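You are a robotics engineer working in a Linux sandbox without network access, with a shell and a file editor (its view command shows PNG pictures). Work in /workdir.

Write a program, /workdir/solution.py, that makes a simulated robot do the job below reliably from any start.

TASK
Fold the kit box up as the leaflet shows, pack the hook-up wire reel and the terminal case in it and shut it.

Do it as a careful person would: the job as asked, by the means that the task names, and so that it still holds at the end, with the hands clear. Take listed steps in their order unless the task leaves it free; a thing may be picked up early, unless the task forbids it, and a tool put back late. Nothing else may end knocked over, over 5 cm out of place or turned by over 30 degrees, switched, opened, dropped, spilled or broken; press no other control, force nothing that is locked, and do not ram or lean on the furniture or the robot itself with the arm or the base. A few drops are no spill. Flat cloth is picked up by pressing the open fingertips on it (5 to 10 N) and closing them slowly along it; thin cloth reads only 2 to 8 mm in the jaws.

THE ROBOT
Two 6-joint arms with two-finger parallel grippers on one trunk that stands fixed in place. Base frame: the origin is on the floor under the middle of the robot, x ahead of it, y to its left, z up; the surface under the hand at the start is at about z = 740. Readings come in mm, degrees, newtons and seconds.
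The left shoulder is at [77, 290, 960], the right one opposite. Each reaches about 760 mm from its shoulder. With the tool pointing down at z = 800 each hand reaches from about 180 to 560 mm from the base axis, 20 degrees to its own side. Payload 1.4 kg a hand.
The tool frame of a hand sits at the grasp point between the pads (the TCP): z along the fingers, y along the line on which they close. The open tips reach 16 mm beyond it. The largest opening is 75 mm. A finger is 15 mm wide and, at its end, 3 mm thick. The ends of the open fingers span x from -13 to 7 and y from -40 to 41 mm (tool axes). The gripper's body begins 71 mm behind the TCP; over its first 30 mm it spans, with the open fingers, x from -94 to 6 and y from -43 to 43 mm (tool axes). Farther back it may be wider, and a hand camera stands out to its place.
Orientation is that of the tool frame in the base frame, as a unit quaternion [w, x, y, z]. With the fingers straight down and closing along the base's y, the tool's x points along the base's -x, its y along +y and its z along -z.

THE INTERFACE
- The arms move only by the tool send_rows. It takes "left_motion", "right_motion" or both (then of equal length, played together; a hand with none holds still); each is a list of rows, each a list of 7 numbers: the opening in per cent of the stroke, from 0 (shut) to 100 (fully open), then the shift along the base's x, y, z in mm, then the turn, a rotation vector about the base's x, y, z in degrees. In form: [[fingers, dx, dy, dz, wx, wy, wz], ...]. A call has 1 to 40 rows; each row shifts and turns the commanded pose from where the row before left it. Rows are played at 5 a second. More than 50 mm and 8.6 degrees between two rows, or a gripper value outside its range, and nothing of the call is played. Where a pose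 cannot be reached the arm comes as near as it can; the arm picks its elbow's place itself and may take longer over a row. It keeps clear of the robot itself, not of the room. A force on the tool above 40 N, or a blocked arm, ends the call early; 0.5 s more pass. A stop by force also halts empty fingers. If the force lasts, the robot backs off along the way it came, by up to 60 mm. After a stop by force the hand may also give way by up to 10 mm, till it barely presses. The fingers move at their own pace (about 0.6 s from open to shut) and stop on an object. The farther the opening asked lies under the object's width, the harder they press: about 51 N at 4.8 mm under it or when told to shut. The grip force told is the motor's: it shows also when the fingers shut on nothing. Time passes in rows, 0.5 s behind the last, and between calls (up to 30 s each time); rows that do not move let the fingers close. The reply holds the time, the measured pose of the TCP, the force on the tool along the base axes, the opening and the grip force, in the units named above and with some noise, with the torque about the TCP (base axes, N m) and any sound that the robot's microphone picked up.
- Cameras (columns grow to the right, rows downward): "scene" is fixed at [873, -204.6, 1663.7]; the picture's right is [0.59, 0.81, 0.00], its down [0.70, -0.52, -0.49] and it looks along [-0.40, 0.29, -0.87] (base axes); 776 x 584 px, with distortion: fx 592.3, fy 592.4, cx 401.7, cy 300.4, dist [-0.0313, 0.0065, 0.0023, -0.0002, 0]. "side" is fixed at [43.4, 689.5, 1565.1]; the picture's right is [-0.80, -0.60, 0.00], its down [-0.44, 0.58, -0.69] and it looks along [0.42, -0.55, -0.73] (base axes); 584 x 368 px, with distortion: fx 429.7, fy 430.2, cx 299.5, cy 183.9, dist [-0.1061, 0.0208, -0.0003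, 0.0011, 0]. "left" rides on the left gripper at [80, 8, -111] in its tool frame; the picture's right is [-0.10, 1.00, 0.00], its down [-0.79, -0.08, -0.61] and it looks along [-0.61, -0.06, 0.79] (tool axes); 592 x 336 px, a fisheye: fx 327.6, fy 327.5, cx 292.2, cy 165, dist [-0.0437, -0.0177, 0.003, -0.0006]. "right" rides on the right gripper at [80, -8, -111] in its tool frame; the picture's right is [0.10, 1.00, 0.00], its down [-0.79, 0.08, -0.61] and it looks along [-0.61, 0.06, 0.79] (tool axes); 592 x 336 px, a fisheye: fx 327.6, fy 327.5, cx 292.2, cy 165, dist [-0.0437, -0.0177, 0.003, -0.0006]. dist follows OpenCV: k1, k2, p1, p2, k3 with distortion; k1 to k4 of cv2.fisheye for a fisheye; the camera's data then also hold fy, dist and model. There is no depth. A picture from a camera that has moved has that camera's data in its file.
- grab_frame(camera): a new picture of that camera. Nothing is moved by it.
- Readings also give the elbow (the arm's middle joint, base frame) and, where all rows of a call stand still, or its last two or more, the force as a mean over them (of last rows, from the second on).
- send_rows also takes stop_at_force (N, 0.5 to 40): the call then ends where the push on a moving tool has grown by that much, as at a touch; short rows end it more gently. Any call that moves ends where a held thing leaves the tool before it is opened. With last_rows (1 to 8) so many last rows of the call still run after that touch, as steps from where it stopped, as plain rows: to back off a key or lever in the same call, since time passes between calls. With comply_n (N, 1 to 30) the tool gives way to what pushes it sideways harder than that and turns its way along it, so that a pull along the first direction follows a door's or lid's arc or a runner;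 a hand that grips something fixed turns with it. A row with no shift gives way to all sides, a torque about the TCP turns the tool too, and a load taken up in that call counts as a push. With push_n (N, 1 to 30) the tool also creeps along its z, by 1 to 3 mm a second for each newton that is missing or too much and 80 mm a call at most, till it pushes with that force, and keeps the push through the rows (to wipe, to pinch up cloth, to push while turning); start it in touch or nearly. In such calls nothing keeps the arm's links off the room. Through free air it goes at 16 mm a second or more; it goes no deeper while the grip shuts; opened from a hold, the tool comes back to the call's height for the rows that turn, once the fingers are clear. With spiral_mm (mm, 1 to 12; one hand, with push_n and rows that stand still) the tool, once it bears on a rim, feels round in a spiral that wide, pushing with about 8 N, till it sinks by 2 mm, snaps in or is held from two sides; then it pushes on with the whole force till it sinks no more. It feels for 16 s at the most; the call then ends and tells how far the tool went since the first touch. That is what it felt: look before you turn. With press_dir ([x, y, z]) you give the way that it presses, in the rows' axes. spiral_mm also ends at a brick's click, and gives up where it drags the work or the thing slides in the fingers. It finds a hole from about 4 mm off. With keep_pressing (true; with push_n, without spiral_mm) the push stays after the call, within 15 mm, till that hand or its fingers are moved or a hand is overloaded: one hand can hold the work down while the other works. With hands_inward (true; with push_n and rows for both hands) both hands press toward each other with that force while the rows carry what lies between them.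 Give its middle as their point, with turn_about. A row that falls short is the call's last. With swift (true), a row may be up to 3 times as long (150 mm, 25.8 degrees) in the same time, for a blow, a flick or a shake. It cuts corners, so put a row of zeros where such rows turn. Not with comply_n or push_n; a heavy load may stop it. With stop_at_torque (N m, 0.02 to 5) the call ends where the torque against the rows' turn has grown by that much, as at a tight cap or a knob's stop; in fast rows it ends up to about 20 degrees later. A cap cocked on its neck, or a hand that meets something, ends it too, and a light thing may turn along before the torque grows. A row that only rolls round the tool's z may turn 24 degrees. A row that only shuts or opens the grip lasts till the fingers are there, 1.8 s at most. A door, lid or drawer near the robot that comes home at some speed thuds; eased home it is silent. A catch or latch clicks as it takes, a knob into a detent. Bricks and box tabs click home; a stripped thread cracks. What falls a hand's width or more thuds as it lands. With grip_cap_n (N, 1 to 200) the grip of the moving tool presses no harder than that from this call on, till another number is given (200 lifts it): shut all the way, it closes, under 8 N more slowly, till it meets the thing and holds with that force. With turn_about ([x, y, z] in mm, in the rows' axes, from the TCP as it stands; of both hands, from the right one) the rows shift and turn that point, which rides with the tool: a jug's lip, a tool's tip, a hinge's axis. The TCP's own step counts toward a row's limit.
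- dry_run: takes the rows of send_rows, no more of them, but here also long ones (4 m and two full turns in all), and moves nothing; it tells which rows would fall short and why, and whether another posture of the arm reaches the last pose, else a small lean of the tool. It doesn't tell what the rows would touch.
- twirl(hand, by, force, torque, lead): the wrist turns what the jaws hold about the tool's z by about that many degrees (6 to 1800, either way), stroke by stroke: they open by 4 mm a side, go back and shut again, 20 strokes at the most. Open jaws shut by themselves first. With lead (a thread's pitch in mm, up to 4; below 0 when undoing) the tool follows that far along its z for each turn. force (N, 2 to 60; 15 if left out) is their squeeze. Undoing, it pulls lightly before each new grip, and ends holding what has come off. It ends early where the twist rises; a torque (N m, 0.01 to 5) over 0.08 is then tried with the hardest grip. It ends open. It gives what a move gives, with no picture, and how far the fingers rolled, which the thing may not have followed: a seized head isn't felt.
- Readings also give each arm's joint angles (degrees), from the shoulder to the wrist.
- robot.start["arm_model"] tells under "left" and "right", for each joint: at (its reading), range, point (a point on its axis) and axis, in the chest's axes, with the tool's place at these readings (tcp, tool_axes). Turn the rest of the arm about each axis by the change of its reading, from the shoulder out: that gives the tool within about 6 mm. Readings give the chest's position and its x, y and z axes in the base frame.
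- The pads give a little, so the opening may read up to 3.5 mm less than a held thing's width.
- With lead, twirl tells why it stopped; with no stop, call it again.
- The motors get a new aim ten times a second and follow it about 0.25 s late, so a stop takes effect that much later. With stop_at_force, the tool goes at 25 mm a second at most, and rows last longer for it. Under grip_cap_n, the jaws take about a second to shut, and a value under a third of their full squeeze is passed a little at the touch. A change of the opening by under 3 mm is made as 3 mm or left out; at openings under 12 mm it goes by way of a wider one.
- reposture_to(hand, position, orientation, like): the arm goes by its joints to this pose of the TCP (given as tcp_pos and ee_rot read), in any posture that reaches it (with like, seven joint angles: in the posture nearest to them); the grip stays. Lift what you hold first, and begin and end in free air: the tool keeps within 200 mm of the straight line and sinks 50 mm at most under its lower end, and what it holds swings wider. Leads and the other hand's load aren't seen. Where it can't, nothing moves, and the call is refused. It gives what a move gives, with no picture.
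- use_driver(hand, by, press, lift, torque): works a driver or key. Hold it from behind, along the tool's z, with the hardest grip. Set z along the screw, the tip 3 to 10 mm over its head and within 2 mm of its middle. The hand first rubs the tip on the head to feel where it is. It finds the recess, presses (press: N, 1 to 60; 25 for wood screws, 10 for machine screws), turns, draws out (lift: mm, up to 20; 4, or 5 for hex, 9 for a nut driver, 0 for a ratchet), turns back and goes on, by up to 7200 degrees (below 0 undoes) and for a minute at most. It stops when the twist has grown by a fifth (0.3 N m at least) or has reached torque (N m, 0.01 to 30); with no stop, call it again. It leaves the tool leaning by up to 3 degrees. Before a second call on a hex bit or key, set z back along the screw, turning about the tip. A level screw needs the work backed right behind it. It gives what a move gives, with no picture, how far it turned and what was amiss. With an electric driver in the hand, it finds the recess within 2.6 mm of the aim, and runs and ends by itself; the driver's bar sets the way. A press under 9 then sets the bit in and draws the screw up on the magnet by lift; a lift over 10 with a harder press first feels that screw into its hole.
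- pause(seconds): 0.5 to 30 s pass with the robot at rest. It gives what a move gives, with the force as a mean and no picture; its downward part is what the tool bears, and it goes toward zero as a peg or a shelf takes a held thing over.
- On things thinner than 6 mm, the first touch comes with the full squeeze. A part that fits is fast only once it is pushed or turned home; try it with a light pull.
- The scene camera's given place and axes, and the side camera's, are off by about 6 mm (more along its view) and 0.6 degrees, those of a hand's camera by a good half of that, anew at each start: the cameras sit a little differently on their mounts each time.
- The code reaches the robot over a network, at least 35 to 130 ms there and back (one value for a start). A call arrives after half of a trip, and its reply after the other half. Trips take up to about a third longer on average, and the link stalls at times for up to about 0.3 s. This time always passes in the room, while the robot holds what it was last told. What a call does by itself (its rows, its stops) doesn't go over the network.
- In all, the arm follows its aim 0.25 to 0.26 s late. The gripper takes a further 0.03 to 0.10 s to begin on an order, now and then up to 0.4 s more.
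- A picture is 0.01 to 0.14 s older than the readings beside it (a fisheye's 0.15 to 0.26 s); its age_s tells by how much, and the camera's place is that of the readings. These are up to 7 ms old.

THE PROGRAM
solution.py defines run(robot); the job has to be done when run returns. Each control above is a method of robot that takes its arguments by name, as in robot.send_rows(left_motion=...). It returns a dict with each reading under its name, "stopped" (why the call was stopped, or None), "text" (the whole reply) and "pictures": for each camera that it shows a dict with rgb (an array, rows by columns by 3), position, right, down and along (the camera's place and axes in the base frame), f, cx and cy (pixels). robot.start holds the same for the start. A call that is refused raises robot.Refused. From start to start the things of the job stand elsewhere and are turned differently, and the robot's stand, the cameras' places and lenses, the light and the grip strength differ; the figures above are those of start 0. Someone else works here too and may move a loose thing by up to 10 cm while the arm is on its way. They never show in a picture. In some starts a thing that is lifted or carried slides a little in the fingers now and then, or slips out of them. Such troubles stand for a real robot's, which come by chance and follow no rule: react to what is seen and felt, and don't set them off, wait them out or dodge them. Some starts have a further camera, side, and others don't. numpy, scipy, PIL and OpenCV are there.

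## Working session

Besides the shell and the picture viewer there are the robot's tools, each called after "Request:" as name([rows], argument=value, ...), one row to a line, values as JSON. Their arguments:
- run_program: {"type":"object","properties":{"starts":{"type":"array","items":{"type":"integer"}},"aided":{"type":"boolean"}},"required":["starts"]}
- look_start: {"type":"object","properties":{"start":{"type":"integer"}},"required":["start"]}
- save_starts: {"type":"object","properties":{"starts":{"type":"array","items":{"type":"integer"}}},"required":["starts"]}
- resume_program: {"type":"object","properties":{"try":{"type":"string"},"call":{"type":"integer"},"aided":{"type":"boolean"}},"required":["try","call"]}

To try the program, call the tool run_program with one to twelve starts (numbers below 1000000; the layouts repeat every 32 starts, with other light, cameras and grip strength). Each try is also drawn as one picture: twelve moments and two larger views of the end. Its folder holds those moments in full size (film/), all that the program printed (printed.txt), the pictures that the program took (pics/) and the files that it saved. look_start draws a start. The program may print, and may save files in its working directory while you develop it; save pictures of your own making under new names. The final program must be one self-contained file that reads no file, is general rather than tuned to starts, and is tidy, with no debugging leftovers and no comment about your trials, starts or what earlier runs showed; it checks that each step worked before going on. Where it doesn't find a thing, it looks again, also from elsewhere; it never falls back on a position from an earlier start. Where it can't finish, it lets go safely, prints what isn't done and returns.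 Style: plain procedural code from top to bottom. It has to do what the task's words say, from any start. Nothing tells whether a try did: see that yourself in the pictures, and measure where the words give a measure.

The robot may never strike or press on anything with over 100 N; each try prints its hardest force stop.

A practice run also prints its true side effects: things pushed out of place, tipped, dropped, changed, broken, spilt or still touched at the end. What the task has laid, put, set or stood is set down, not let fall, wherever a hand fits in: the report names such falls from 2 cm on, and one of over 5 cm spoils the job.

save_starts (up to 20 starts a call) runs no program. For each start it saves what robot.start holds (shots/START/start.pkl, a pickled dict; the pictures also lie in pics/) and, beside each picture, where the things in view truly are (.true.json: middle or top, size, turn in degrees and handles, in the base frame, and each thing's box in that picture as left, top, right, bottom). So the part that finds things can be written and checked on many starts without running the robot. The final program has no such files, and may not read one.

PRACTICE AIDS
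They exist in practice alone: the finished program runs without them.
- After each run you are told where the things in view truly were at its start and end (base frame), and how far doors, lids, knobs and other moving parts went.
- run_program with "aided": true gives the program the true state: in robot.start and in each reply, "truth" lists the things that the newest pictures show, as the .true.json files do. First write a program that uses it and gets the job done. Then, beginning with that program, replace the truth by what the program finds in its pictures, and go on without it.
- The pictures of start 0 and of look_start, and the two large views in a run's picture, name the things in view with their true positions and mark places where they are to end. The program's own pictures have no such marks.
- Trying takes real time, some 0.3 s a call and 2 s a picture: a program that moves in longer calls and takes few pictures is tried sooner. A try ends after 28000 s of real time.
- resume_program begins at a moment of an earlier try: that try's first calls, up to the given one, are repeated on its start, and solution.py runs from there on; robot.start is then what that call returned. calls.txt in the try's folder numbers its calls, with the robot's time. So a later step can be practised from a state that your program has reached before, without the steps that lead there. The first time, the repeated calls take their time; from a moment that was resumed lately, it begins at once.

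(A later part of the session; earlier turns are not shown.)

Request:
run_program(starts=[36,40,41,42,43,44,45,46,47,48,49,50], aided=true)

```text
start 36: the program ran to its end; ended at 806 s after 456 calls; force stops 0; side effects: none; picture: runs/066_start36/film.png
truly, at the start (base frame, mm): kit box middle [457.0, -38.0, 741.0], turned -107.0 degrees; hook-up wire reel middle [452.0, -239.0, 749.0], turned -101.0 degrees; kit box inside top [458.0, -38.0, 743.0], turned -107.0 degrees; terminal case middle [416.0, 273.0, 749.0], turned -70.0 degrees; kit box right front ear middle [337.0, -112.0, 741.0], turned to -0.0 degrees (shut 90.0, open 0.0); kit box right side middle [426.0, -139.0, 741.0], turned to -0.0 degrees (shut 90.0, open 0.0); kit box front wall middle [370.0, -11.0, 741.0], turned to -0.0 degrees (shut 90.0, open 0.0); kit box right back ear middle [512.0, -165.0, 741.0], turned to 0.0 degrees (shut 90.0, open 0.0); kit box wall top middle [344.0, -3.0, 741.0], turned to -0.0 degrees (shut 90.0, open 0.0); kit box inner wall middle [318.0, 5.0, 741.0], turned to 0.0 degrees (shut 90.0, open 0.0); yellow patch lead middle [370.0, 708.0, 742.0]; kit box back wall middle [544.0, -65.0, 741.0], turned to -0.0 degrees (shut 90.0, open 0.0); yellow plug middle [477.0, 684.0, 746.0], turned -90.0 degrees; kit box right lid wing middle [600.0, -181.0, 741.0], turned to 0.0 degrees (shut 90.0, open 0.0); yellow plug middle [477.0, 732.0, 746.0], turned -90.0 degrees; kit box left front ear middle [399.0, 90.0, 741.0], turned to -0.0 degrees (shut 90.0, open 0.0)
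truly, at the end (base frame, mm): kit box middle [386.0, -9.0, 741.0], turned -94.0 degrees; hook-up wire reel middle [385.0, -38.0, 752.0], turned -79.0 degrees; terminal case middle [387.0, 20.0, 752.0], turned -93.0 degrees; kit box right side middle [380.0, -90.0, 766.0], turned to 89.7 degrees (shut 90.0, open 0.0); kit box right lid wing middle [386.0, -84.0, 769.0], turned to 96.6 degrees (shut 90.0, open 0.0); kit box right front ear middle [319.0, -56.0, 766.0], turned to 89.6 degrees (shut 90.0, open 0.0); kit box left front ear middle [327.0, 48.0, 765.0], turned to 89.6 degrees (shut 90.0, open 0.0); kit box left side middle [393.0, 72.0, 766.0], turned to 90.9 degrees (shut 90.0, open 0.0); kit box left lid wing middle [397.0, 67.0, 769.0], turned to 92.5 degrees (shut 90.0, open 0.0); kit box wall top middle [323.0, -4.0, 790.0], turned to 89.1 degrees (shut 90.0, open 0.0); kit box front wall middle [320.0, -3.0, 766.0], turned to 89.4 degrees (shut 90.0, open 0.0); kit box inner wall middle [327.0, -4.0, 766.0], turned to 90.1 degrees (shut 90.0, open 0.0); kit box lid flap middle [331.0, -4.0, 764.0], turned to 84.6 degrees (shut 90.0, open 0.0); kit box lid middle [393.0, -9.0, 787.0], turned to 95.1 degrees (shut 90.0, open 0.0); kit box left back ear middle [454.0, 41.0, 765.0], turned to 89.5 degrees (shut 90.0, open 0.0); kit box back wall middle [454.0, -14.0, 766.0], turned to 87.6 degrees (shut 90.0, open 0.0)
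truly, parts that move: kit box right front ear turns from 90 (shut) to 0 (open) degrees: -0 at the start, -18.6 to 148.4 on the way, 89.6 at the end; kit box right side turns from 90 (shut) to 0 (open) degrees: -0 at the start, -0 to 142.8 on the way, 89.7 at the end; kit box front wall turns from 90 (shut) to 0 (open) degrees: -0 at the start, -0 to 91.1 on the way, 89.4 at the end; kit box right back ear turns from 90 (shut) to 0 (open) degrees: 0 at the start, -18.5 to 146.4 on the way, 89.4 at the end; kit box wall top turns from 90 (shut) to 0 (open) degrees: -0 at the start, -0 to 98.3 on the way, 89.1 at the end; kit box inner wall turns from 90 (shut) to 0 (open) degrees: 0 at the start, 0 to 107.1 on the way, 90.1 at the end; kit box back wall turns from 90 (shut) to 0 (open) degrees: -0 at the start, -0.8 to 90.5 on the way, 87.6 at the end; kit box right lid wing turns from 90 (shut) to 0 (open) degrees: 0 at the start, -3 to 164.5 on the way, 96.6 at the end

start 40: the program ran to its end; ended at 820 s after 443 calls; force stops 0; side effects: none; picture: runs/066_start40/film.png
truly, at the start (base frame, mm): kit box middle [358.0, -81.0, 741.0], turned -85.0 degrees; hook-up wire reel middle [370.0, -334.0, 749.0], turned -76.0 degrees; kit box inside top [360.0, -81.0, 743.0], turned -85.0 degrees; terminal case middle [393.0, 171.0, 749.0], turned -74.0 degrees; kit box right side middle [368.0, -186.0, 741.0], turned to -0.0 degrees (shut 90.0, open 0.0); kit box right back ear middle [458.0, -178.0, 741.0], turned to 0.0 degrees (shut 90.0, open 0.0); kit box right front ear middle [276.0, -194.0, 741.0], turned to -0.0 degrees (shut 90.0, open 0.0); kit box right lid wing middle [545.0, -160.0, 741.0], turned to 0.0 degrees (shut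 90.0, open 0.0); kit box back wall middle [449.0, -73.0, 741.0], turned to -0.0 degrees (shut 90.0, open 0.0); kit box front wall middle [268.0, -89.0, 741.0], turned to -0.0 degrees (shut 90.0, open 0.0); yellow patch lead middle [320.0, 608.0, 742.0]; kit box wall top middle [241.0, -92.0, 741.0], turned to -0.0 degrees (shut 90.0, open 0.0); yellow plug middle [427.0, 584.0, 746.0], turned -90.0 degrees; kit box inner wall middle [214.0, -94.0, 741.0], turned to -0.0 degrees (shut 90.0, open 0.0); kit box lid middle [534.0, -65.0, 741.0], turned to -0.0 degrees (shut 90.0, open 0.0); yellow plug middle [427.0, 632.0, 746.0], turned -90.0 degrees
truly, at the end (base frame, mm): kit box middle [399.0, -7.0, 741.0], turned -96.0 degrees; hook-up wire reel middle [396.0, -38.0, 752.0], turned -39.0 degrees; kit box inside top [400.0, -7.0, 743.0], turned -96.0 degrees; terminal case middle [400.0, 23.0, 752.0], turned -95.0 degrees; kit box right side middle [391.0, -88.0, 766.0], turned to 89.7 degrees (shut 90.0, open 0.0); kit box right lid wing middle [396.0, -83.0, 768.0], turned to 95.4 degrees (shut 90.0, open 0.0); kit box right front ear middle [330.0, -53.0, 766.0], turned to 89.6 degrees (shut 90.0, open 0.0); kit box left front ear middle [341.0, 51.0, 765.0], turned to 89.6 degrees (shut 90.0, open 0.0); kit box left side middle [407.0, 74.0, 766.0], turned to 90.5 degrees (shut 90.0, open 0.0); kit box left lid wing middle [411.0, 69.0, 768.0], turned to 89.6 degrees (shut 90.0, open 0.0); kit box right back ear middle [456.0, -68.0, 766.0], turned to 89.6 degrees (shut 90.0, open 0.0); kit box wall top middle [335.0, -1.0, 790.0], turned to 86.3 degrees (shut 90.0, open 0.0); kit box front wall middle [332.0, -1.0, 766.0], turned to 89.4 degrees (shut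 90.0, open 0.0); kit box inner wall middle [339.0, -1.0, 766.0], turned to 92.9 degrees (shut 90.0, open 0.0); kit box lid middle [406.0, -8.0, 786.0], turned to 95.4 degrees (shut 90.0, open 0.0); kit box lid flap middle [344.0, -2.0, 763.0], turned to 84.2 degrees (shut 90.0, open 0.0)
truly, parts that move: kit box right side turns from 90 (shut) to 0 (open) degrees: -0 at the start, -0 to 141.4 on the way, 89.7 at the end; kit box right back ear turns from 90 (shut) to 0 (open) degrees: 0 at the start, -14.3 to 145.5 on the way, 89.6 at the end; kit box right front ear turns from 90 (shut) to 0 (open) degrees: -0 at the start, -14.3 to 145 on the way, 89.6 at the end; kit box right lid wing turns from 90 (shut) to 0 (open) degrees: 0 at the start, -2.8 to 162.3 on the way, 95.4 at the end; kit box back wall turns from 90 (shut) to 0 (open) degrees: -0 at the start, -0.8 to 90.5 on the way, 87.6 at the end; kit box front wall turns from 90 (shut) to 0 (open) degrees: -0 at the start, -0 to 91.6 on the way, 89.4 at the end; kit box wall top turns from 90 (shut) to 0 (open) degrees: -0 at the start, -0 to 94.3 on the way, 86.3 at the end; kit box inner wall turns from 90 (shut) to 0 (open) degrees: -0 at the start, -0 to 109.2 on the way, 92.9 at the end

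start 41: the program ran to its end; ended at 210 s after 137 calls; force stops 0; side effects: none; picture: runs/066_start41/film.png
truly, at the start (base frame, mm): kit box middle [466.0, 84.0, 741.0], turned -109.0 degrees; hook-up wire reel middle [392.0, -109.0, 749.0], turned -95.0 degrees; kit box inside top [468.0, 83.0, 743.0], turned -109.0 degrees; terminal case middle [397.0, 383.0, 749.0], turned -88.0 degrees; kit box left front ear middle [414.0, 214.0, 741.0], turned to -0.0 degrees (shut 90.0, open 0.0); kit box inner wall middle [329.0, 132.0, 741.0], turned to 0.0 degrees (shut 90.0, open 0.0); kit box wall top middle [355.0, 123.0, 741.0], turned to -0.0 degrees (shut 90.0, open 0.0); kit box front wall middle [380.0, 114.0, 741.0], turned to -0.0 degrees (shut 90.0, open 0.0); kit box left side middle [501.0, 183.0, 741.0], turned to -0.0 degrees (shut 90.0, open 0.0); kit box right front ear middle [344.0, 15.0, 741.0], turned to -0.0 degrees (shut 90.0, open 0.0); kit box right side middle [431.0, -16.0, 741.0], turned to -0.0 degrees (shut 90.0, open 0.0); kit box left back ear middle [586.0, 153.0, 741.0], turned to 0.0 degrees (shut 90.0, open 0.0); orange workshop t-shirt middle [659.0, -388.0, 776.0], its own corners (two of the hem, then the upper outer ends) [[664.0, -308.0, 742.0], [682.0, -384.0, 741.0], [561.0, -405.0, 741.0], [732.0, -328.0, 743.0]], the middle of its top edge [607.0, -479.0, 742.0], 17% lying open; kit box back wall middle [552.0, 53.0, 741.0], turned to -0.0 degrees (shut 90.0, open 0.0); kit box right back ear middle [516.0, -46.0, 741.0], turned to 0.0 degrees (shut 90.0, open 0.0)
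truly, at the end (base frame, mm): kit box middle [466.0, 84.0, 741.0], turned -109.0 degrees; hook-up wire reel middle [293.0, -264.0, 749.0], turned -122.0 degrees; kit box inside top [468.0, 83.0, 743.0], turned -109.0 degrees; terminal case middle [397.0, 383.0, 749.0], turned -88.0 degrees; kit box left front ear middle [414.0, 214.0, 741.0], turned to -0.0 degrees (shut 90.0, open 0.0); kit box inner wall middle [329.0, 132.0, 741.0], turned to 0.0 degrees (shut 90.0, open 0.0); kit box wall top middle [355.0, 123.0, 741.0], turned to -0.0 degrees (shut 90.0, open 0.0); kit box front wall middle [380.0, 114.0, 741.0], turned to -0.0 degrees (shut 90.0, open 0.0); kit box left side middle [501.0, 183.0, 741.0], turned to -0.0 degrees (shut 90.0, open 0.0); kit box right front ear middle [344.0, 15.0, 741.0], turned to -0.0 degrees (shut 90.0, open 0.0); kit box right side middle [431.0, -16.0, 741.0], turned to -0.0 degrees (shut 90.0, open 0.0); kit box left back ear middle [586.0, 153.0, 741.0], turned to 0.0 degrees (shut 90.0, open 0.0); kit box right back ear middle [516.0, -46.0, 741.0], turned to 0.0 degrees (shut 90.0, open 0.0); kit box back wall middle [552.0, 53.0, 741.0], turned to -0.0 degrees (shut 90.0, open 0.0); orange workshop t-shirt middle [659.0, -388.0, 776.0], its own corners (two of the hem, then the upper outer ends) [[664.0, -308.0, 742.0], [682.0, -384.0, 741.0], [561.0, -405.0, 741.0], [732.0, -328.0, 743.0]], the middle of its top edge [607.0, -479.0, 742.0], 17% lying open
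truly, parts that move: kit box left front ear turns from 90 (shut) to 0 (open) degrees: -0 at the start, -0 to -0 on the way, -0 at the end; kit box inner wall turns from 90 (shut) to 0 (open) degrees: 0 at the start, 0 to 0 on the way, 0 at the end; kit box wall top turns from 90 (shut) to 0 (open) degrees: -0 at the start, -0 to -0 on the way, -0 at the end; kit box front wall turns from 90 (shut) to 0 (open) degrees: -0 at the start, -0 to -0 on the way, -0 at the end; kit box left side turns from 90 (shut) to 0 (open) degrees: -0 at the start, -0 to -0 on the way, -0 at the end; kit box right front ear turns from 90 (shut) to 0 (open) degrees: -0 at the start, -0 to -0 on the way, -0 at the end; kit box right side turns from 90 (shut) to 0 (open) degrees: -0 at the start, -0 to -0 on the way, -0 at the end; kit box left back ear turns from 90 (shut) to 0 (open) degrees: 0 at the start, 0 to 0 on the way, 0 at the end

start 42: the program ran to its end; ended at 814 s after 448 calls; force stops 0; side effects: none; picture: runs/066_start42/film.png
truly, at the start (base frame, mm): kit box middle [432.0, 89.0, 741.0], turned -55.0 degrees; hook-up wire reel middle [287.0, -124.0, 749.0], turned -93.0 degrees; kit box inside top [433.0, 90.0, 743.0], turned -55.0 degrees; terminal case middle [299.0, 383.0, 749.0], turned -73.0 degrees; kit box inner wall middle [313.0, 6.0, 741.0], turned to 0.0 degrees (shut 90.0, open 0.0); kit box wall top middle [335.0, 21.0, 741.0], turned to -0.0 degrees (shut 90.0, open 0.0); kit box front wall middle [358.0, 37.0, 741.0], turned to -0.0 degrees (shut 90.0, open 0.0); kit box left side middle [371.0, 176.0, 741.0], turned to -0.0 degrees (shut 90.0, open 0.0); kit box left front ear middle [296.0, 122.0, 741.0], turned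 to -0.0 degrees (shut 90.0, open 0.0); kit box right front ear middle [417.0, -50.0, 741.0], turned to -0.0 degrees (shut 90.0, open 0.0); kit box left back ear middle [445.0, 227.0, 741.0], turned to 0.0 degrees (shut 90.0, open 0.0); kit box right side middle [493.0, 3.0, 741.0], turned to -0.0 degrees (shut 90.0, open 0.0); kit box left lid wing middle [524.0, 270.0, 741.0], turned to 0.0 degrees (shut 90.0, open 0.0); kit box back wall middle [506.0, 141.0, 741.0], turned to -0.0 degrees (shut 90.0, open 0.0); kit box lid middle [576.0, 190.0, 741.0], turned to -0.0 degrees (shut 90.0, open 0.0); kit box right back ear middle [566.0, 55.0, 741.0], turned to 0.0 degrees (shut 90.0, open 0.0)
truly, at the end (base frame, mm): kit box middle [401.0, 2.0, 741.0], turned -96.0 degrees; hook-up wire reel middle [398.0, -25.0, 752.0], turned -99.0 degrees; kit box inside top [403.0, 2.0, 743.0], turned -96.0 degrees; terminal case middle [401.0, 34.0, 752.0], turned -96.0 degrees; kit box left front ear middle [344.0, 61.0, 766.0], turned to 89.6 degrees (shut 90.0, open 0.0); kit box right side middle [393.0, -79.0, 766.0], turned to 89.7 degrees (shut 90.0, open 0.0); kit box left side middle [410.0, 83.0, 766.0], turned to 89.9 degrees (shut 90.0, open 0.0); kit box right lid wing middle [398.0, -73.0, 769.0], turned to 96.1 degrees (shut 90.0, open 0.0); kit box left lid wing middle [415.0, 78.0, 769.0], turned to 91.1 degrees (shut 90.0, open 0.0); kit box right front ear middle [333.0, -43.0, 766.0], turned to 89.6 degrees (shut 90.0, open 0.0); kit box wall top middle [338.0, 9.0, 790.0], turned to 88.3 degrees (shut 90.0, open 0.0); orange workshop t-shirt middle [559.0, -389.0, 776.0], its own corners (two of the hem, then the upper outer ends) [[563.0, -308.0,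 742.0], [582.0, -384.0, 741.0], [461.0, -405.0, 741.0], [632.0, -328.0, 743.0]], the middle of its top edge [507.0, -479.0, 742.0], 17% lying open; kit box front wall middle [335.0, 10.0, 766.0], turned to 89.4 degrees (shut 90.0, open 0.0); kit box inner wall middle [342.0, 9.0, 766.0], turned to 90.8 degrees (shut 90.0, open 0.0); kit box right back ear middle [459.0, -59.0, 766.0], turned to 89.4 degrees (shut 90.0, open 0.0); kit box lid flap middle [347.0, 8.0, 765.0], turned to 84.9 degrees (shut 90.0, open 0.0)
truly, parts that move: kit box inner wall turns from 90 (shut) to 0 (open) degrees: 0 at the start, 0 to 107.4 on the way, 90.8 at the end; kit box wall top turns from 90 (shut) to 0 (open) degrees: -0 at the start, -0 to 96.7 on the way, 88.3 at the end; kit box front wall turns from 90 (shut) to 0 (open) degrees: -0 at the start, -0 to 91.7 on the way, 89.4 at the end; kit box left side turns from 90 (shut) to 0 (open) degrees: -0 at the start, -0 to 141.6 on the way, 89.9 at the end; kit box left front ear turns from 90 (shut) to 0 (open) degrees: -0 at the start, -14.7 to 150.1 on the way, 89.6 at the end; kit box right front ear turns from 90 (shut) to 0 (open) degrees: -0 at the start, -17.2 to 148.6 on the way, 89.6 at the end; kit box left back ear turns from 90 (shut) to 0 (open) degrees: 0 at the start, -14.6 to 145 on the way, 89.4 at the end; kit box right side turns from 90 (shut) to 0 (open) degrees: -0 at the start, -0 to 142.3 on the way, 89.7 at the end

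start 43: the program ran to its end; ended at 920 s after 528 calls; force stops 0; side effects: none; picture: runs/066_start43/film.png
truly, at the start (base frame, mm): kit box middle [335.0, -8.0, 741.0], turned -116.0 degrees; hook-up wire reel middle [314.0, -240.0, 749.0], turned -81.0 degrees; kit box inside top [337.0, -9.0, 743.0], turned -116.0 degrees; terminal case middle [296.0, 277.0, 749.0], turned -117.0 degrees; kit box right side middle [289.0, -103.0, 741.0], turned to -0.0 degrees (shut 90.0, open 0.0); kit box right front ear middle [206.0, -63.0, 741.0], turned to -0.0 degrees (shut 90.0, open 0.0); kit box left front ear middle [297.0, 127.0, 741.0], turned to -0.0 degrees (shut 90.0, open 0.0); kit box wall top middle [229.0, 43.0, 741.0], turned to -0.0 degrees (shut 90.0, open 0.0); kit box inner wall middle [204.0, 55.0, 741.0], turned to 0.0 degrees (shut 90.0, open 0.0); kit box front wall middle [253.0, 31.0, 741.0], turned to -0.0 degrees (shut 90.0, open 0.0); kit box right back ear middle [371.0, -142.0, 741.0], turned to 0.0 degrees (shut 90.0, open 0.0); kit box left side middle [381.0, 87.0, 741.0], turned to -0.0 degrees (shut 90.0, open 0.0); kit box back wall middle [417.0, -47.0, 741.0], turned to -0.0 degrees (shut 90.0, open 0.0); kit box left back ear middle [462.0, 48.0, 741.0], turned to 0.0 degrees (shut 90.0, open 0.0); kit box right lid wing middle [456.0, -171.0, 741.0], turned to 0.0 degrees (shut 90.0, open 0.0); kit box lid middle [494.0, -84.0, 741.0], turned to -0.0 degrees (shut 90.0, open 0.0)
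truly, at the end (base frame, mm): kit box middle [388.0, -9.0, 741.0], turned -95.0 degrees; hook-up wire reel middle [384.0, -40.0, 752.0], turned -62.0 degrees; kit box inside top [390.0, -10.0, 743.0], turned -95.0 degrees; kit box right side middle [381.0, -91.0, 766.0], turned to 89.8 degrees (shut 90.0, open 0.0); kit box right lid wing middle [386.0, -85.0, 768.0], turned to 94.1 degrees (shut 90.0, open 0.0); kit box right front ear middle [320.0, -56.0, 766.0], turned to 89.6 degrees (shut 90.0, open 0.0); kit box left side middle [395.0, 71.0, 766.0], turned to 90.9 degrees (shut 90.0, open 0.0); kit box left lid wing middle [400.0, 66.0, 768.0], turned to 91.7 degrees (shut 90.0, open 0.0); kit box wall top middle [325.0, -4.0, 790.0], turned to 88.5 degrees (shut 90.0, open 0.0); kit box right back ear middle [446.0, -69.0, 766.0], turned to 89.4 degrees (shut 90.0, open 0.0); kit box front wall middle [321.0, -4.0, 766.0], turned to 89.4 degrees (shut 90.0, open 0.0); kit box inner wall middle [328.0, -4.0, 766.0], turned to 90.7 degrees (shut 90.0, open 0.0); kit box lid flap middle [333.0, -5.0, 763.0], turned to 84.2 degrees (shut 90.0, open 0.0); kit box lid middle [395.0, -10.0, 786.0], turned to 95.5 degrees (shut 90.0, open 0.0); kit box left back ear middle [456.0, 39.0, 765.0], turned to 89.5 degrees (shut 90.0, open 0.0); orange workshop t-shirt middle [559.0, -488.0, 776.0], its own corners (two of the hem, then the upper outer ends) [[564.0, -408.0, 742.0], [582.0, -484.0, 741.0], [461.0, -505.0, 741.0], [632.0, -428.0, 743.0]], the middle of its top edge [507.0, -579.0, 742.0], 17% lying open
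truly, parts that move: kit box right side turns from 90 (shut) to 0 (open) degrees: -0 at the start, -0 to 143.9 on the way, 89.8 at the end; kit box right front ear turns from 90 (shut) to 0 (open) degrees: -0 at the start, -21.4 to 147.6 on the way, 89.6 at the end; kit box left front ear turns from 90 (shut) to 0 (open) degrees: -0 at the start, -15.2 to 152.3 on the way, 89.6 at the end; kit box wall top turns from 90 (shut) to 0 (open) degrees: -0 at the start, -1 to 97.4 on the way, 88.5 at the end; kit box inner wall turns from 90 (shut) to 0 (open) degrees: 0 at the start, -0.7 to 106.9 on the way, 90.7 at the end; kit box front wall turns from 90 (shut) to 0 (open) degrees: -0 at the start, -0 to 95.2 on the way, 89.4 at the end; kit box right back ear turns from 90 (shut) to 0 (open) degrees: 0 at the start, -21.4 to 148.8 on the way, 89.4 at the end; kit box left side turns from 90 (shut) to 0 (open) degrees: -0 at the start, -0 to 141.8 on the way, 90.9 at the end

start 44: the program ran to its end; ended at 802 s after 448 calls; force stops 0; side effects: none; picture: runs/066_start44/film.png
truly, at the start (base frame, mm): kit box middle [443.0, -77.0, 741.0], turned -79.0 degrees; hook-up wire reel middle [390.0, -268.0, 749.0], turned -87.0 degrees; kit box inside top [445.0, -76.0, 743.0], turned -79.0 degrees; terminal case middle [394.0, 233.0, 749.0], turned -106.0 degrees; kit box right front ear middle [372.0, -198.0, 741.0], turned to -0.0 degrees (shut 90.0, open 0.0); kit box wall top middle [327.0, -99.0, 741.0], turned to -0.0 degrees (shut 90.0, open 0.0); kit box inner wall middle [301.0, -104.0, 741.0], turned to 0.0 degrees (shut 90.0, open 0.0); kit box front wall middle [354.0, -94.0, 741.0], turned to -0.0 degrees (shut 90.0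, open 0.0); kit box left front ear middle [333.0, 10.0, 741.0], turned to -0.0 degrees (shut 90.0, open 0.0); kit box right side middle [463.0, -181.0, 741.0], turned to -0.0 degrees (shut 90.0, open 0.0); kit box left side middle [424.0, 27.0, 741.0], turned to -0.0 degrees (shut 90.0, open 0.0); kit box right back ear middle [552.0, -164.0, 741.0], turned to 0.0 degrees (shut 90.0, open 0.0); kit box back wall middle [533.0, -60.0, 741.0], turned to -0.0 degrees (shut 90.0, open 0.0); kit box left back ear middle [512.0, 44.0, 741.0], turned to 0.0 degrees (shut 90.0, open 0.0); kit box right lid wing middle [637.0, -137.0, 741.0], turned to 0.0 degrees (shut 90.0, open 0.0); kit box lid middle [617.0, -44.0, 741.0], turned to -0.0 degrees (shut 90.0, open 0.0)
truly, at the end (base frame, mm): kit box middle [402.0, -29.0, 741.0], turned -101.0 degrees; hook-up wire reel middle [395.0, -57.0, 752.0], turned -54.0 degrees; kit box inside top [403.0, -30.0, 743.0], turned -101.0 degrees; terminal case middle [408.0, 1.0, 752.0], turned -101.0 degrees; kit box right lid wing middle [464.0, -118.0, 840.0], turned to 95.7 degrees (shut 90.0, open 0.0); kit box right side middle [386.0, -110.0, 766.0], turned to 89.1 degrees (shut 90.0, open 0.0); kit box right front ear middle [330.0, -69.0, 766.0], turned to 89.6 degrees (shut 90.0, open 0.0); kit box right back ear middle [455.0, -95.0, 766.0], turned to 87.3 degrees (shut 90.0, open 0.0); kit box lid flap middle [475.0, -43.0, 906.0], turned to 66.6 degrees (shut 90.0, open 0.0); kit box wall top middle [339.0, -17.0, 790.0], turned to 88.2 degrees (shut 90.0, open 0.0); kit box left front ear middle [349.0, 34.0, 765.0], turned to 89.6 degrees (shut 90.0, open 0.0); kit box inner wall middle [343.0, -18.0, 766.0], turned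 to 91.0 degrees (shut 90.0, open 0.0); kit box front wall middle [336.0, -17.0, 766.0], turned to 89.4 degrees (shut 90.0, open 0.0); kit box left side middle [417.0, 50.0, 766.0], turned to 91.1 degrees (shut 90.0, open 0.0); kit box lid middle [496.0, -48.0, 838.0], turned to 46.6 degrees (shut 90.0, open 0.0); kit box left lid wing middle [493.0, 33.0, 840.0], turned to 85.4 degrees (shut 90.0, open 0.0)
truly, parts that move: kit box right front ear turns from 90 (shut) to 0 (open) degrees: -0 at the start, -16.8 to 148.5 on the way, 89.6 at the end; kit box wall top turns from 90 (shut) to 0 (open) degrees: -0 at the start, -0 to 95.6 on the way, 88.2 at the end; kit box inner wall turns from 90 (shut) to 0 (open) degrees: 0 at the start, 0 to 107.1 on the way, 91 at the end; kit box front wall turns from 90 (shut) to 0 (open) degrees: -0 at the start, -0 to 91.7 on the way, 89.4 at the end; kit box left front ear turns from 90 (shut) to 0 (open) degrees: -0 at the start, -14.7 to 150.7 on the way, 89.6 at the end; kit box right side turns from 90 (shut) to 0 (open) degrees: -0 at the start, -0 to 142.2 on the way, 89.1 at the end; kit box left side turns from 90 (shut) to 0 (open) degrees: -0 at the start, -0 to 141.6 on the way, 91.1 at the end; kit box right back ear turns from 90 (shut) to 0 (open) degrees: 0 at the start, -16.8 to 148.8 on the way, 87.3 at the end

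start 45: the program ran to its end; ended at 316 s after 215 calls; force stops 0; side effects: none; picture: runs/066_start45/film.png
truly, at the start (base frame, mm): kit box middle [452.0, -3.0, 741.0], turned -64.0 degrees; hook-up wire reel middle [389.0, -223.0, 749.0], turned -105.0 degrees; kit box inside top [454.0, -2.0, 743.0], turned -64.0 degrees; terminal case middle [405.0, 258.0, 749.0], turned -104.0 degrees; kit box left side middle [405.0, 92.0, 741.0], turned to -0.0 degrees (shut 90.0, open 0.0); kit box left front ear middle [323.0, 51.0, 741.0], turned to -0.0 degrees (shut 90.0, open 0.0); kit box left back ear middle [486.0, 132.0, 741.0], turned to 0.0 degrees (shut 90.0, open 0.0); kit box left lid wing middle [571.0, 162.0, 741.0], turned to 0.0 degrees (shut 90.0, open 0.0); kit box front wall middle [371.0, -43.0, 741.0], turned to -0.0 degrees (shut 90.0, open 0.0); kit box back wall middle [534.0, 37.0, 741.0], turned to -0.0 degrees (shut 90.0, open 0.0); kit box wall top middle [346.0, -55.0, 741.0], turned to -0.0 degrees (shut 90.0, open 0.0); kit box inner wall middle [322.0, -67.0, 741.0], turned to 0.0 degrees (shut 90.0, open 0.0); kit box lid middle [610.0, 75.0, 741.0], turned to -0.0 degrees (shut 90.0, open 0.0); kit box right side middle [499.0, -97.0, 741.0], turned to -0.0 degrees (shut 90.0, open 0.0); kit box right front ear middle [416.0, -138.0, 741.0], turned to -0.0 degrees (shut 90.0, open 0.0); kit box right back ear middle [580.0, -57.0, 741.0], turned to 0.0 degrees (shut 90.0, open 0.0)
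truly, at the end (base frame, mm): kit box middle [373.0, -204.0, 742.0], turned -95.0 degrees; hook-up wire reel middle [300.0, -353.0, 749.0], turned -121.0 degrees; kit box inside top [375.0, -204.0, 743.0], turned -95.0 degrees; terminal case middle [312.0, 228.0, 749.0], turned -69.0 degrees; kit box right front ear middle [271.0, -300.0, 742.0], turned to 0.0 degrees (shut 90.0, open 0.0); kit box right side middle [363.0, -309.0, 742.0], turned to 0.1 degrees (shut 90.0, open 0.0); kit box front wall middle [283.0, -195.0, 742.0], turned to 0.1 degrees (shut 90.0, open 0.0); kit box wall top middle [256.0, -193.0, 742.0], turned to -0.0 degrees (shut 90.0, open 0.0); kit box inner wall middle [229.0, -190.0, 742.0], turned to -0.0 degrees (shut 90.0, open 0.0); kit box right back ear middle [453.0, -317.0, 742.0], turned to 0.3 degrees (shut 90.0, open 0.0); kit box back wall middle [464.0, -212.0, 742.0], turned to 0.0 degrees (shut 90.0, open 0.0); kit box left front ear middle [291.0, -90.0, 742.0], turned to 0.1 degrees (shut 90.0, open 0.0); kit box left side middle [383.0, -99.0, 742.0], turned to 0.3 degrees (shut 90.0, open 0.0); kit box right lid wing middle [543.0, -315.0, 742.0], turned to 0.0 degrees (shut 90.0, open 0.0); kit box left back ear middle [473.0, -107.0, 742.0], turned to 0.2 degrees (shut 90.0, open 0.0); kit box lid middle [549.0, -220.0, 742.0], turned to -0.0 degrees (shut 90.0, open 0.0)
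truly, parts that move: kit box left side turns from 90 (shut) to 0 (open) degrees: -0 at the start, -0.5 to 1.3 on the way, 0.3 at the end; kit box left front ear turns from 90 (shut) to 0 (open) degrees: -0 at the start, -0 to 0.2 on the way, 0.1 at the end; kit box left back ear turns from 90 (shut) to 0 (open) degrees: 0 at the start, 0 to 0.2 on the way, 0.2 at the end; kit box left lid wing turns from 90 (shut) to 0 (open) degrees: 0 at the start, 0 to 0.1 on the way, 0.1 at the end; kit box front wall turns from 90 (shut) to 0 (open) degrees: -0 at the start, -0.1 to 0.2 on the way, 0.1 at the end; kit box back wall turns from 90 (shut) to 0 (open) degrees: -0 at the start, -0 to 0.1 on the way, 0 at the end; kit box wall top turns from 90 (shut) to 0 (open) degrees: -0 at the start, -0 to -0 on the way, -0 at the end; kit box inner wall turns from 90 (shut) to 0 (open) degrees: 0 at the start, 0 to 0 on the way, -0 at the end

start 46: the program ran to its end; ended at 839 s after 466 calls; force stops 0; side effects: none; picture: runs/066_start46/film.png
truly, at the start (base frame, mm): kit box middle [489.0, 126.0, 741.0], turned -70.0 degrees; hook-up wire reel middle [389.0, -149.0, 749.0], turned -74.0 degrees; kit box inside top [490.0, 126.0, 743.0], turned -70.0 degrees; terminal case middle [351.0, 279.0, 749.0], turned -111.0 degrees; kit box left front ear middle [366.0, 194.0, 741.0], turned to -0.0 degrees (shut 90.0, open 0.0); kit box left side middle [453.0, 225.0, 741.0], turned to -0.0 degrees (shut 90.0, open 0.0); kit box wall top middle [377.0, 86.0, 741.0], turned to -0.0 degrees (shut 90.0, open 0.0); kit box inner wall middle [352.0, 77.0, 741.0], turned to 0.0 degrees (shut 90.0, open 0.0); kit box front wall middle [403.0,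 95.0, 741.0], turned to -0.0 degrees (shut 90.0, open 0.0); orange workshop t-shirt middle [609.0, -439.0, 776.0], its own corners (two of the hem, then the upper outer ends) [[613.0, -358.0, 742.0], [632.0, -434.0, 741.0], [511.0, -455.0, 741.0], [682.0, -378.0, 743.0]], the middle of its top edge [557.0, -529.0, 742.0], 17% lying open; kit box left back ear middle [538.0, 255.0, 741.0], turned to 0.0 degrees (shut 90.0, open 0.0); kit box right front ear middle [437.0, -5.0, 741.0], turned to -0.0 degrees (shut 90.0, open 0.0); kit box back wall middle [574.0, 156.0, 741.0], turned to -0.0 degrees (shut 90.0, open 0.0); kit box right side middle [524.0, 26.0, 741.0], turned to -0.0 degrees (shut 90.0, open 0.0); kit box left lid wing middle [626.0, 275.0, 741.0], turned to 0.0 degrees (shut 90.0, open 0.0); kit box right back ear middle [609.0, 57.0, 741.0], turned to 0.0 degrees (shut 90.0, open 0.0)
truly, at the end (base frame, mm): kit box middle [405.0, -18.0, 741.0], turned -97.0 degrees; terminal case middle [410.0, 12.0, 752.0], turned 83.0 degrees; kit box right side middle [394.0, -99.0, 766.0], turned to 89.7 degrees (shut 90.0, open 0.0); kit box right lid wing middle [400.0, -94.0, 769.0], turned to 94.7 degrees (shut 90.0, open 0.0); kit box right front ear middle [335.0, -62.0, 766.0], turned to 89.6 degrees (shut 90.0, open 0.0); kit box left front ear middle [348.0, 42.0, 766.0], turned to 89.6 degrees (shut 90.0, open 0.0); kit box left side middle [415.0, 63.0, 766.0], turned to 90.0 degrees (shut 90.0, open 0.0); kit box left lid wing middle [419.0, 58.0, 769.0], turned to 87.8 degrees (shut 90.0, open 0.0); kit box right back ear middle [461.0, -81.0, 766.0], turned to 89.4 degrees (shut 90.0, open 0.0); kit box wall top middle [342.0, -10.0, 790.0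], turned to 84.6 degrees (shut 90.0, open 0.0); kit box inner wall middle [345.0, -11.0, 766.0], turned to 94.5 degrees (shut 90.0, open 0.0); kit box front wall middle [338.0, -10.0, 766.0], turned to 89.4 degrees (shut 90.0, open 0.0); kit box lid middle [412.0, -19.0, 787.0], turned to 94.6 degrees (shut 90.0, open 0.0); kit box lid flap middle [350.0, -11.0, 765.0], turned to 85.1 degrees (shut 90.0, open 0.0); kit box back wall middle [472.0, -27.0, 766.0], turned to 87.5 degrees (shut 90.0, open 0.0); kit box left back ear middle [475.0, 28.0, 765.0], turned to 89.4 degrees (shut 90.0, open 0.0)
truly, parts that move: kit box left front ear turns from 90 (shut) to 0 (open) degrees: -0 at the start, -18 to 151.6 on the way, 89.6 at the end; kit box left side turns from 90 (shut) to 0 (open) degrees: -0 at the start, -0 to 142.6 on the way, 90 at the end; kit box wall top turns from 90 (shut) to 0 (open) degrees: -0 at the start, -0 to 93.6 on the way, 84.6 at the end; kit box inner wall turns from 90 (shut) to 0 (open) degrees: 0 at the start, 0 to 106.9 on the way, 94.5 at the end; kit box front wall turns from 90 (shut) to 0 (open) degrees: -0 at the start, -0 to 91.7 on the way, 89.4 at the end; kit box left back ear turns from 90 (shut) to 0 (open) degrees: 0 at the start, -17.9 to 143.6 on the way, 89.4 at the end; kit box right front ear turns from 90 (shut) to 0 (open) degrees: -0 at the start, -11.7 to 150.7 on the way, 89.6 at the end; kit box back wall turns from 90 (shut) to 0 (open) degrees: -0 at the start, -0.8 to 90.5 on the way, 87.5 at the end

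start 47: the program ran to its end; ended at 773 s after 427 calls; force stops 0; side effects: none; picture: runs/066_start47/film.png
truly, at the start (base frame, mm): kit box middle [420.0, -47.0, 741.0], turned -106.0 degrees; hook-up wire reel middle [369.0, -232.0, 749.0], turned -72.0 degrees; kit box inside top [422.0, -47.0, 743.0], turned -106.0 degrees; terminal case middle [379.0, 193.0, 749.0], turned -117.0 degrees; kit box right front ear middle [302.0, -122.0, 741.0], turned to -0.0 degrees (shut 90.0, open 0.0); kit box left front ear middle [361.0, 80.0, 741.0], turned to -0.0 degrees (shut 90.0, open 0.0); kit box right side middle [390.0, -148.0, 741.0], turned to -0.0 degrees (shut 90.0, open 0.0); kit box inner wall middle [281.0, -6.0, 741.0], turned to 0.0 degrees (shut 90.0, open 0.0); kit box wall top middle [307.0, -14.0, 741.0], turned to -0.0 degrees (shut 90.0, open 0.0); kit box front wall middle [333.0, -21.0, 741.0], turned to -0.0 degrees (shut 90.0, open 0.0); kit box left side middle [450.0, 54.0, 741.0], turned to -0.0 degrees (shut 90.0, open 0.0); kit box right back ear middle [477.0, -174.0, 741.0], turned to 0.0 degrees (shut 90.0, open 0.0); kit box back wall middle [507.0, -73.0, 741.0], turned to -0.0 degrees (shut 90.0, open 0.0); kit box left back ear middle [536.0, 29.0, 741.0], turned to 0.0 degrees (shut 90.0, open 0.0); kit box right lid wing middle [565.0, -188.0, 741.0], turned to 0.0 degrees (shut 90.0, open 0.0); kit box lid middle [589.0, -97.0, 741.0], turned to -0.0 degrees (shut 90.0, open 0.0)
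truly, at the end (base frame, mm): kit box middle [403.0, -22.0, 741.0], turned -99.0 degrees; hook-up wire reel middle [400.0, -52.0, 752.0], turned -56.0 degrees; kit box inside top [404.0, -23.0, 743.0], turned -99.0 degrees; terminal case middle [406.0, 6.0, 752.0], turned -99.0 degrees; kit box right lid wing middle [468.0, -108.0, 840.0], turned to 96.5 degrees (shut 90.0, open 0.0); kit box right side middle [390.0, -103.0, 766.0], turned to 89.0 degrees (shut 90.0, open 0.0); kit box right front ear middle [332.0, -65.0, 766.0], turned to 89.6 degrees (shut 90.0, open 0.0); kit box lid flap middle [475.0, -34.0, 905.0], turned to 68.3 degrees (shut 90.0, open 0.0); kit box right back ear middle [458.0, -87.0, 766.0], turned to 86.4 degrees (shut 90.0, open 0.0); kit box wall top middle [340.0, -13.0, 790.0], turned to 86.6 degrees (shut 90.0, open 0.0); kit box left front ear middle [348.0, 39.0, 765.0], turned to 89.6 degrees (shut 90.0, open 0.0); kit box left side middle [415.0, 58.0, 766.0], turned to 91.3 degrees (shut 90.0, open 0.0); kit box inner wall middle [344.0, -13.0, 766.0], turned to 92.5 degrees (shut 90.0, open 0.0); kit box front wall middle [337.0, -12.0, 766.0], turned to 89.4 degrees (shut 90.0, open 0.0); kit box lid middle [497.0, -37.0, 838.0], turned to 46.9 degrees (shut 90.0, open 0.0); kit box left lid wing middle [491.0, 43.0, 840.0], turned to 85.9 degrees (shut 90.0, open 0.0)
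truly, parts that move: kit box right front ear turns from 90 (shut) to 0 (open) degrees: -0 at the start, -13.5 to 151 on the way, 89.6 at the end; kit box left front ear turns from 90 (shut) to 0 (open) degrees: -0 at the start, -18.3 to 148.7 on the way, 89.6 at the end; kit box right side turns from 90 (shut) to 0 (open) degrees: -0 at the start, -0 to 141 on the way, 89 at the end; kit box inner wall turns from 90 (shut) to 0 (open) degrees: 0 at the start, 0 to 107.5 on the way, 92.5 at the end; kit box wall top turns from 90 (shut) to 0 (open) degrees: -0 at the start, -0 to 93.3 on the way, 86.6 at the end; kit box front wall turns from 90 (shut) to 0 (open) degrees: -0 at the start, -0 to 91.5 on the way, 89.4 at the end; kit box left side turns from 90 (shut) to 0 (open) degrees: -0 at the start, -0 to 142.7 on the way, 91.3 at the end; kit box right back ear turns from 90 (shut) to 0 (open) degrees: 0 at the start, -13.5 to 147 on the way, 86.4 at the end

start 48: the program ran to its end; ended at 795 s after 417 calls; force stops 0; side effects: none; picture: runs/066_start48/film.png
truly, at the start (base frame, mm): kit box middle [353.0, 162.0, 741.0], turned -99.0 degrees; hook-up wire reel middle [313.0, -76.0, 749.0], turned -58.0 degrees; kit box inside top [355.0, 162.0, 743.0], turned -99.0 degrees; terminal case middle [327.0, 367.0, 749.0], turned -81.0 degrees; kit box left front ear middle [277.0, 281.0, 741.0], turned to -0.0 degrees (shut 90.0, open 0.0); kit box left side middle [369.0, 267.0, 741.0], turned to -0.0 degrees (shut 90.0, open 0.0); kit box front wall middle [263.0, 176.0, 741.0], turned to -0.0 degrees (shut 90.0, open 0.0); kit box wall top middle [236.0, 180.0, 741.0], turned to -0.0 degrees (shut 90.0, open 0.0);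 kit box inner wall middle [209.0, 184.0, 741.0], turned to 0.0 degrees (shut 90.0, open 0.0); orange workshop t-shirt middle [559.0, -388.0, 776.0], its own corners (two of the hem, then the upper outer ends) [[564.0, -308.0, 742.0], [582.0, -384.0, 741.0], [461.0, -405.0, 741.0], [632.0, -328.0, 743.0]], the middle of its top edge [507.0, -479.0, 742.0], 17% lying open; kit box left back ear middle [458.0, 253.0, 741.0], turned to 0.0 degrees (shut 90.0, open 0.0); kit box right front ear middle [246.0, 72.0, 741.0], turned to -0.0 degrees (shut 90.0, open 0.0); kit box back wall middle [443.0, 149.0, 741.0], turned to -0.0 degrees (shut 90.0, open 0.0); kit box right side middle [337.0, 58.0, 741.0], turned to -0.0 degrees (shut 90.0, open 0.0); kit box left lid wing middle [544.0, 229.0, 741.0], turned to 0.0 degrees (shut 90.0, open 0.0); kit box right back ear middle [426.0, 44.0, 741.0], turned to 0.0 degrees (shut 90.0, open 0.0)
truly, at the end (base frame, mm): kit box middle [405.0, -20.0, 741.0], turned -100.0 degrees; hook-up wire reel middle [403.0, -50.0, 752.0], turned -69.0 degrees; kit box inside top [407.0, -21.0, 743.0], turned -100.0 degrees; terminal case middle [410.0, 10.0, 752.0], turned -100.0 degrees; kit box right lid wing middle [469.0, -108.0, 840.0], turned to 97.0 degrees (shut 90.0, open 0.0); kit box right side middle [391.0, -101.0, 766.0], turned to 89.0 degrees (shut 90.0, open 0.0); kit box right front ear middle [334.0, -61.0, 766.0], turned to 89.6 degrees (shut 90.0, open 0.0); kit box right back ear middle [460.0, -86.0, 766.0], turned to 85.9 degrees (shut 90.0, open 0.0); kit box lid flap middle [478.0, -33.0, 906.0], turned to 67.7 degrees (shut 90.0, open 0.0); kit box left front ear middle [352.0, 42.0, 765.0], turned to 89.6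 degrees (shut 90.0, open 0.0); orange workshop t-shirt middle [559.0, -388.0, 776.0], its own corners (two of the hem, then the upper outer ends) [[564.0, -308.0, 742.0], [582.0, -384.0, 741.0], [461.0, -405.0, 741.0], [632.0, -328.0, 743.0]], the middle of its top edge [507.0, -479.0, 742.0], 17% lying open; kit box wall top middle [343.0, -9.0, 790.0], turned to 87.0 degrees (shut 90.0, open 0.0); kit box left side middle [419.0, 59.0, 766.0], turned to 91.1 degrees (shut 90.0, open 0.0); kit box inner wall middle [346.0, -10.0, 766.0], turned to 92.1 degrees (shut 90.0, open 0.0); kit box front wall middle [339.0, -9.0, 766.0], turned to 89.4 degrees (shut 90.0, open 0.0); kit box lid middle [500.0, -37.0, 838.0], turned to 46.1 degrees (shut 90.0, open 0.0)
truly, parts that move: kit box left front ear turns from 90 (shut) to 0 (open) degrees: -0 at the start, -18.6 to 150.9 on the way, 89.6 at the end; kit box left side turns from 90 (shut) to 0 (open) degrees: -0 at the start, -0 to 142.9 on the way, 91.1 at the end; kit box front wall turns from 90 (shut) to 0 (open) degrees: -0 at the start, -0 to 91.5 on the way, 89.4 at the end; kit box wall top turns from 90 (shut) to 0 (open) degrees: -0 at the start, -0 to 96.8 on the way, 87 at the end; kit box inner wall turns from 90 (shut) to 0 (open) degrees: 0 at the start, 0 to 108.7 on the way, 92.1 at the end; kit box left back ear turns from 90 (shut) to 0 (open) degrees: 0 at the start, -18.5 to 146.3 on the way, 88.8 at the end; kit box right front ear turns from 90 (shut) to 0 (open) degrees: -0 at the start, -12.7 to 147.9 on the way, 89.6 at the end; kit box back wall turns from 90 (shut) to 0 (open) degrees: -0 at the start, -0.8 to 87.9 on the way, 47.2 at the end

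start 49: the program ran to its end; ended at 839 s after 454 calls; force stops 0; side effects: none; picture: runs/066_start49/film.png
truly, at the start (base frame, mm): kit box middle [465.0, -31.0, 741.0], turned -110.0 degrees; hook-up wire reel middle [380.0, -242.0, 749.0], turned -120.0 degrees; kit box inside top [466.0, -32.0, 743.0], turned -110.0 degrees; terminal case middle [358.0, 195.0, 749.0], turned -75.0 degrees; kit box right front ear middle [342.0, -99.0, 741.0], turned to -0.0 degrees (shut 90.0, open 0.0); kit box right side middle [428.0, -131.0, 741.0], turned to -0.0 degrees (shut 90.0, open 0.0); kit box left front ear middle [414.0, 100.0, 741.0], turned to -0.0 degrees (shut 90.0, open 0.0); kit box inner wall middle [328.0, 19.0, 741.0], turned to 0.0 degrees (shut 90.0, open 0.0); kit box right back ear middle [513.0, -161.0, 741.0], turned to 0.0 degrees (shut 90.0, open 0.0); kit box wall top middle [354.0, 9.0, 741.0], turned to -0.0 degrees (shut 90.0, open 0.0); kit box front wall middle [379.0, 0.0, 741.0], turned to -0.0 degrees (shut 90.0, open 0.0); kit box left side middle [501.0, 68.0, 741.0], turned to -0.0 degrees (shut 90.0, open 0.0); kit box back wall middle [550.0, -62.0, 741.0], turned to -0.0 degrees (shut 90.0, open 0.0); kit box right lid wing middle [600.0, -182.0, 741.0], turned to 0.0 degrees (shut 90.0, open 0.0); kit box lid middle [630.0, -92.0, 741.0], turned to -0.0 degrees (shut 90.0, open 0.0); kit box left back ear middle [586.0, 37.0, 741.0], turned to 0.0 degrees (shut 90.0, open 0.0)
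truly, at the end (base frame, mm): kit box middle [404.0, -11.0, 741.0], turned -97.0 degrees; hook-up wire reel middle [399.0, -40.0, 752.0], turned -105.0 degrees; kit box inside top [405.0, -11.0, 743.0], turned -97.0 degrees; terminal case middle [406.0, 16.0, 752.0], turned -97.0 degrees; kit box right side middle [394.0, -92.0, 766.0], turned to 89.7 degrees (shut 90.0, open 0.0); kit box right lid wing middle [399.0, -86.0, 769.0], turned to 96.5 degrees (shut 90.0, open 0.0); kit box right front ear middle [334.0, -55.0, 766.0], turned to 89.6 degrees (shut 90.0, open 0.0); kit box left front ear middle [347.0, 49.0, 765.0], turned to 89.6 degrees (shut 90.0, open 0.0); kit box left side middle [414.0, 70.0, 766.0], turned to 90.9 degrees (shut 90.0, open 0.0); kit box left lid wing middle [418.0, 66.0, 768.0], turned to 88.0 degrees (shut 90.0, open 0.0); kit box wall top middle [341.0, -3.0, 790.0], turned to 88.1 degrees (shut 90.0, open 0.0); kit box right back ear middle [460.0, -73.0, 766.0], turned to 89.4 degrees (shut 90.0, open 0.0); kit box front wall middle [337.0, -3.0, 766.0], turned to 89.4 degrees (shut 90.0, open 0.0); kit box inner wall middle [344.0, -3.0, 766.0], turned to 91.0 degrees (shut 90.0, open 0.0); kit box lid flap middle [349.0, -4.0, 764.0], turned to 84.5 degrees (shut 90.0, open 0.0); kit box lid middle [411.0, -12.0, 786.0], turned to 95.2 degrees (shut 90.0, open 0.0)
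truly, parts that move: kit box right front ear turns from 90 (shut) to 0 (open) degrees: -0 at the start, -21.4 to 148.2 on the way, 89.6 at the end; kit box right side turns from 90 (shut) to 0 (open) degrees: -0 at the start, -0 to 143.9 on the way, 89.7 at the end; kit box left front ear turns from 90 (shut) to 0 (open) degrees: -0 at the start, -16.2 to 149.5 on the way, 89.6 at the end; kit box inner wall turns from 90 (shut) to 0 (open) degrees: 0 at the start, 0 to 107.2 on the way, 91 at the end; kit box right back ear turns from 90 (shut) to 0 (open) degrees: 0 at the start, -21.4 to 147.5 on the way, 89.4 at the end; kit box wall top turns from 90 (shut) to 0 (open) degrees: -0 at the start, -0 to 98.1 on the way, 88.1 at the end; kit box front wall turns from 90 (shut) to 0 (open) degrees: -0 at the start, -0 to 91 on the way, 89.4 at the end; kit box left side turns from 90 (shut) to 0 (open) degrees: -0 at the start, -0 to 142 on the way, 90.9 at the end

start 50: the program ran to its end; ended at 773 s after 429 calls; force stops 0; side effects: none; picture: runs/066_start50/film.png
truly, at the start (base frame, mm): kit box middle [414.0, -38.0, 741.0], turned -103.0 degrees; hook-up wire reel middle [304.0, -292.0, 749.0], turned -126.0 degrees; kit box inside top [416.0, -38.0, 743.0], turned -103.0 degrees; terminal case middle [326.0, 179.0, 749.0], turned -86.0 degrees; kit box right side middle [391.0, -141.0, 741.0], turned to -0.0 degrees (shut 90.0, open 0.0); kit box right front ear middle [301.0, -121.0, 741.0], turned to -0.0 degrees (shut 90.0, open 0.0); kit box right back ear middle [479.0, -161.0, 741.0], turned to 0.0 degrees (shut 90.0, open 0.0); kit box front wall middle [325.0, -18.0, 741.0], turned to -0.0 degrees (shut 90.0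, open 0.0); yellow patch lead middle [270.0, 608.0, 742.0]; yellow plug middle [377.0, 584.0, 746.0], turned -90.0 degrees; kit box wall top middle [299.0, -12.0, 741.0], turned to -0.0 degrees (shut 90.0, open 0.0); kit box inner wall middle [272.0, -6.0, 741.0], turned to 0.0 degrees (shut 90.0, open 0.0); kit box back wall middle [502.0, -58.0, 741.0], turned to -0.0 degrees (shut 90.0, open 0.0); yellow plug middle [377.0, 632.0, 746.0], turned -90.0 degrees; kit box right lid wing middle [568.0, -170.0, 741.0], turned to 0.0 degrees (shut 90.0, open 0.0); kit box left side middle [437.0, 65.0, 741.0], turned to -0.0 degrees (shut 90.0, open 0.0)
truly, at the end (base frame, mm): kit box middle [396.0, -19.0, 741.0], turned -99.0 degrees; kit box inside top [398.0, -19.0, 743.0], turned -99.0 degrees; terminal case middle [399.0, 12.0, 752.0], turned -99.0 degrees; kit box right side middle [383.0, -99.0, 766.0], turned to 89.8 degrees (shut 90.0, open 0.0); kit box right lid wing middle [389.0, -94.0, 768.0], turned to 95.0 degrees (shut 90.0, open 0.0); kit box left front ear middle [342.0, 42.0, 765.0], turned to 89.6 degrees (shut 90.0, open 0.0); kit box left side middle [409.0, 61.0, 766.0], turned to 91.0 degrees (shut 90.0, open 0.0); kit box left lid wing middle [413.0, 56.0, 768.0], turned to 91.9 degrees (shut 90.0, open 0.0); kit box right back ear middle [450.0, -83.0, 766.0], turned to 89.5 degrees (shut 90.0, open 0.0); kit box wall top middle [333.0, -9.0, 790.0], turned to 88.4 degrees (shut 90.0, open 0.0); kit box leaflet middle [606.0, 305.0, 873.0], turned -99.0 degrees; kit box front wall middle [330.0, -8.0, 766.0], turned to 89.4 degrees (shut 90.0, open 0.0); kit box inner wall middle [337.0, -9.0, 766.0], turned to 90.7 degrees (shut 90.0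, open 0.0); kit box lid middle [403.0, -20.0, 786.0], turned to 95.5 degrees (shut 90.0, open 0.0); kit box lid flap middle [342.0, -10.0, 763.0], turned to 84.2 degrees (shut 90.0, open 0.0); yellow plug middle [377.0, 584.0, 746.0], turned -90.0 degrees
truly, parts that move: kit box right side turns from 90 (shut) to 0 (open) degrees: -0 at the start, -0 to 142.6 on the way, 89.8 at the end; kit box right front ear turns from 90 (shut) to 0 (open) degrees: -0 at the start, -18 to 152.1 on the way, 89.6 at the end; kit box right back ear turns from 90 (shut) to 0 (open) degrees: 0 at the start, -18 to 145.6 on the way, 89.5 at the end; kit box front wall turns from 90 (shut) to 0 (open) degrees: -0 at the start, -0 to 91.2 on the way, 89.4 at the end; kit box wall top turns from 90 (shut) to 0 (open) degrees: -0 at the start, -0 to 97.4 on the way, 88.4 at the end; kit box inner wall turns from 90 (shut) to 0 (open) degrees: 0 at the start, 0 to 110.2 on the way, 90.7 at the end; kit box back wall turns from 90 (shut) to 0 (open) degrees: -0 at the start, -0.8 to 90.5 on the way, 87.6 at the end; kit box right lid wing turns from 90 (shut) to 0 (open) degrees: 0 at the start, -2.4 to 165.6 on the way, 95 at the end
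```

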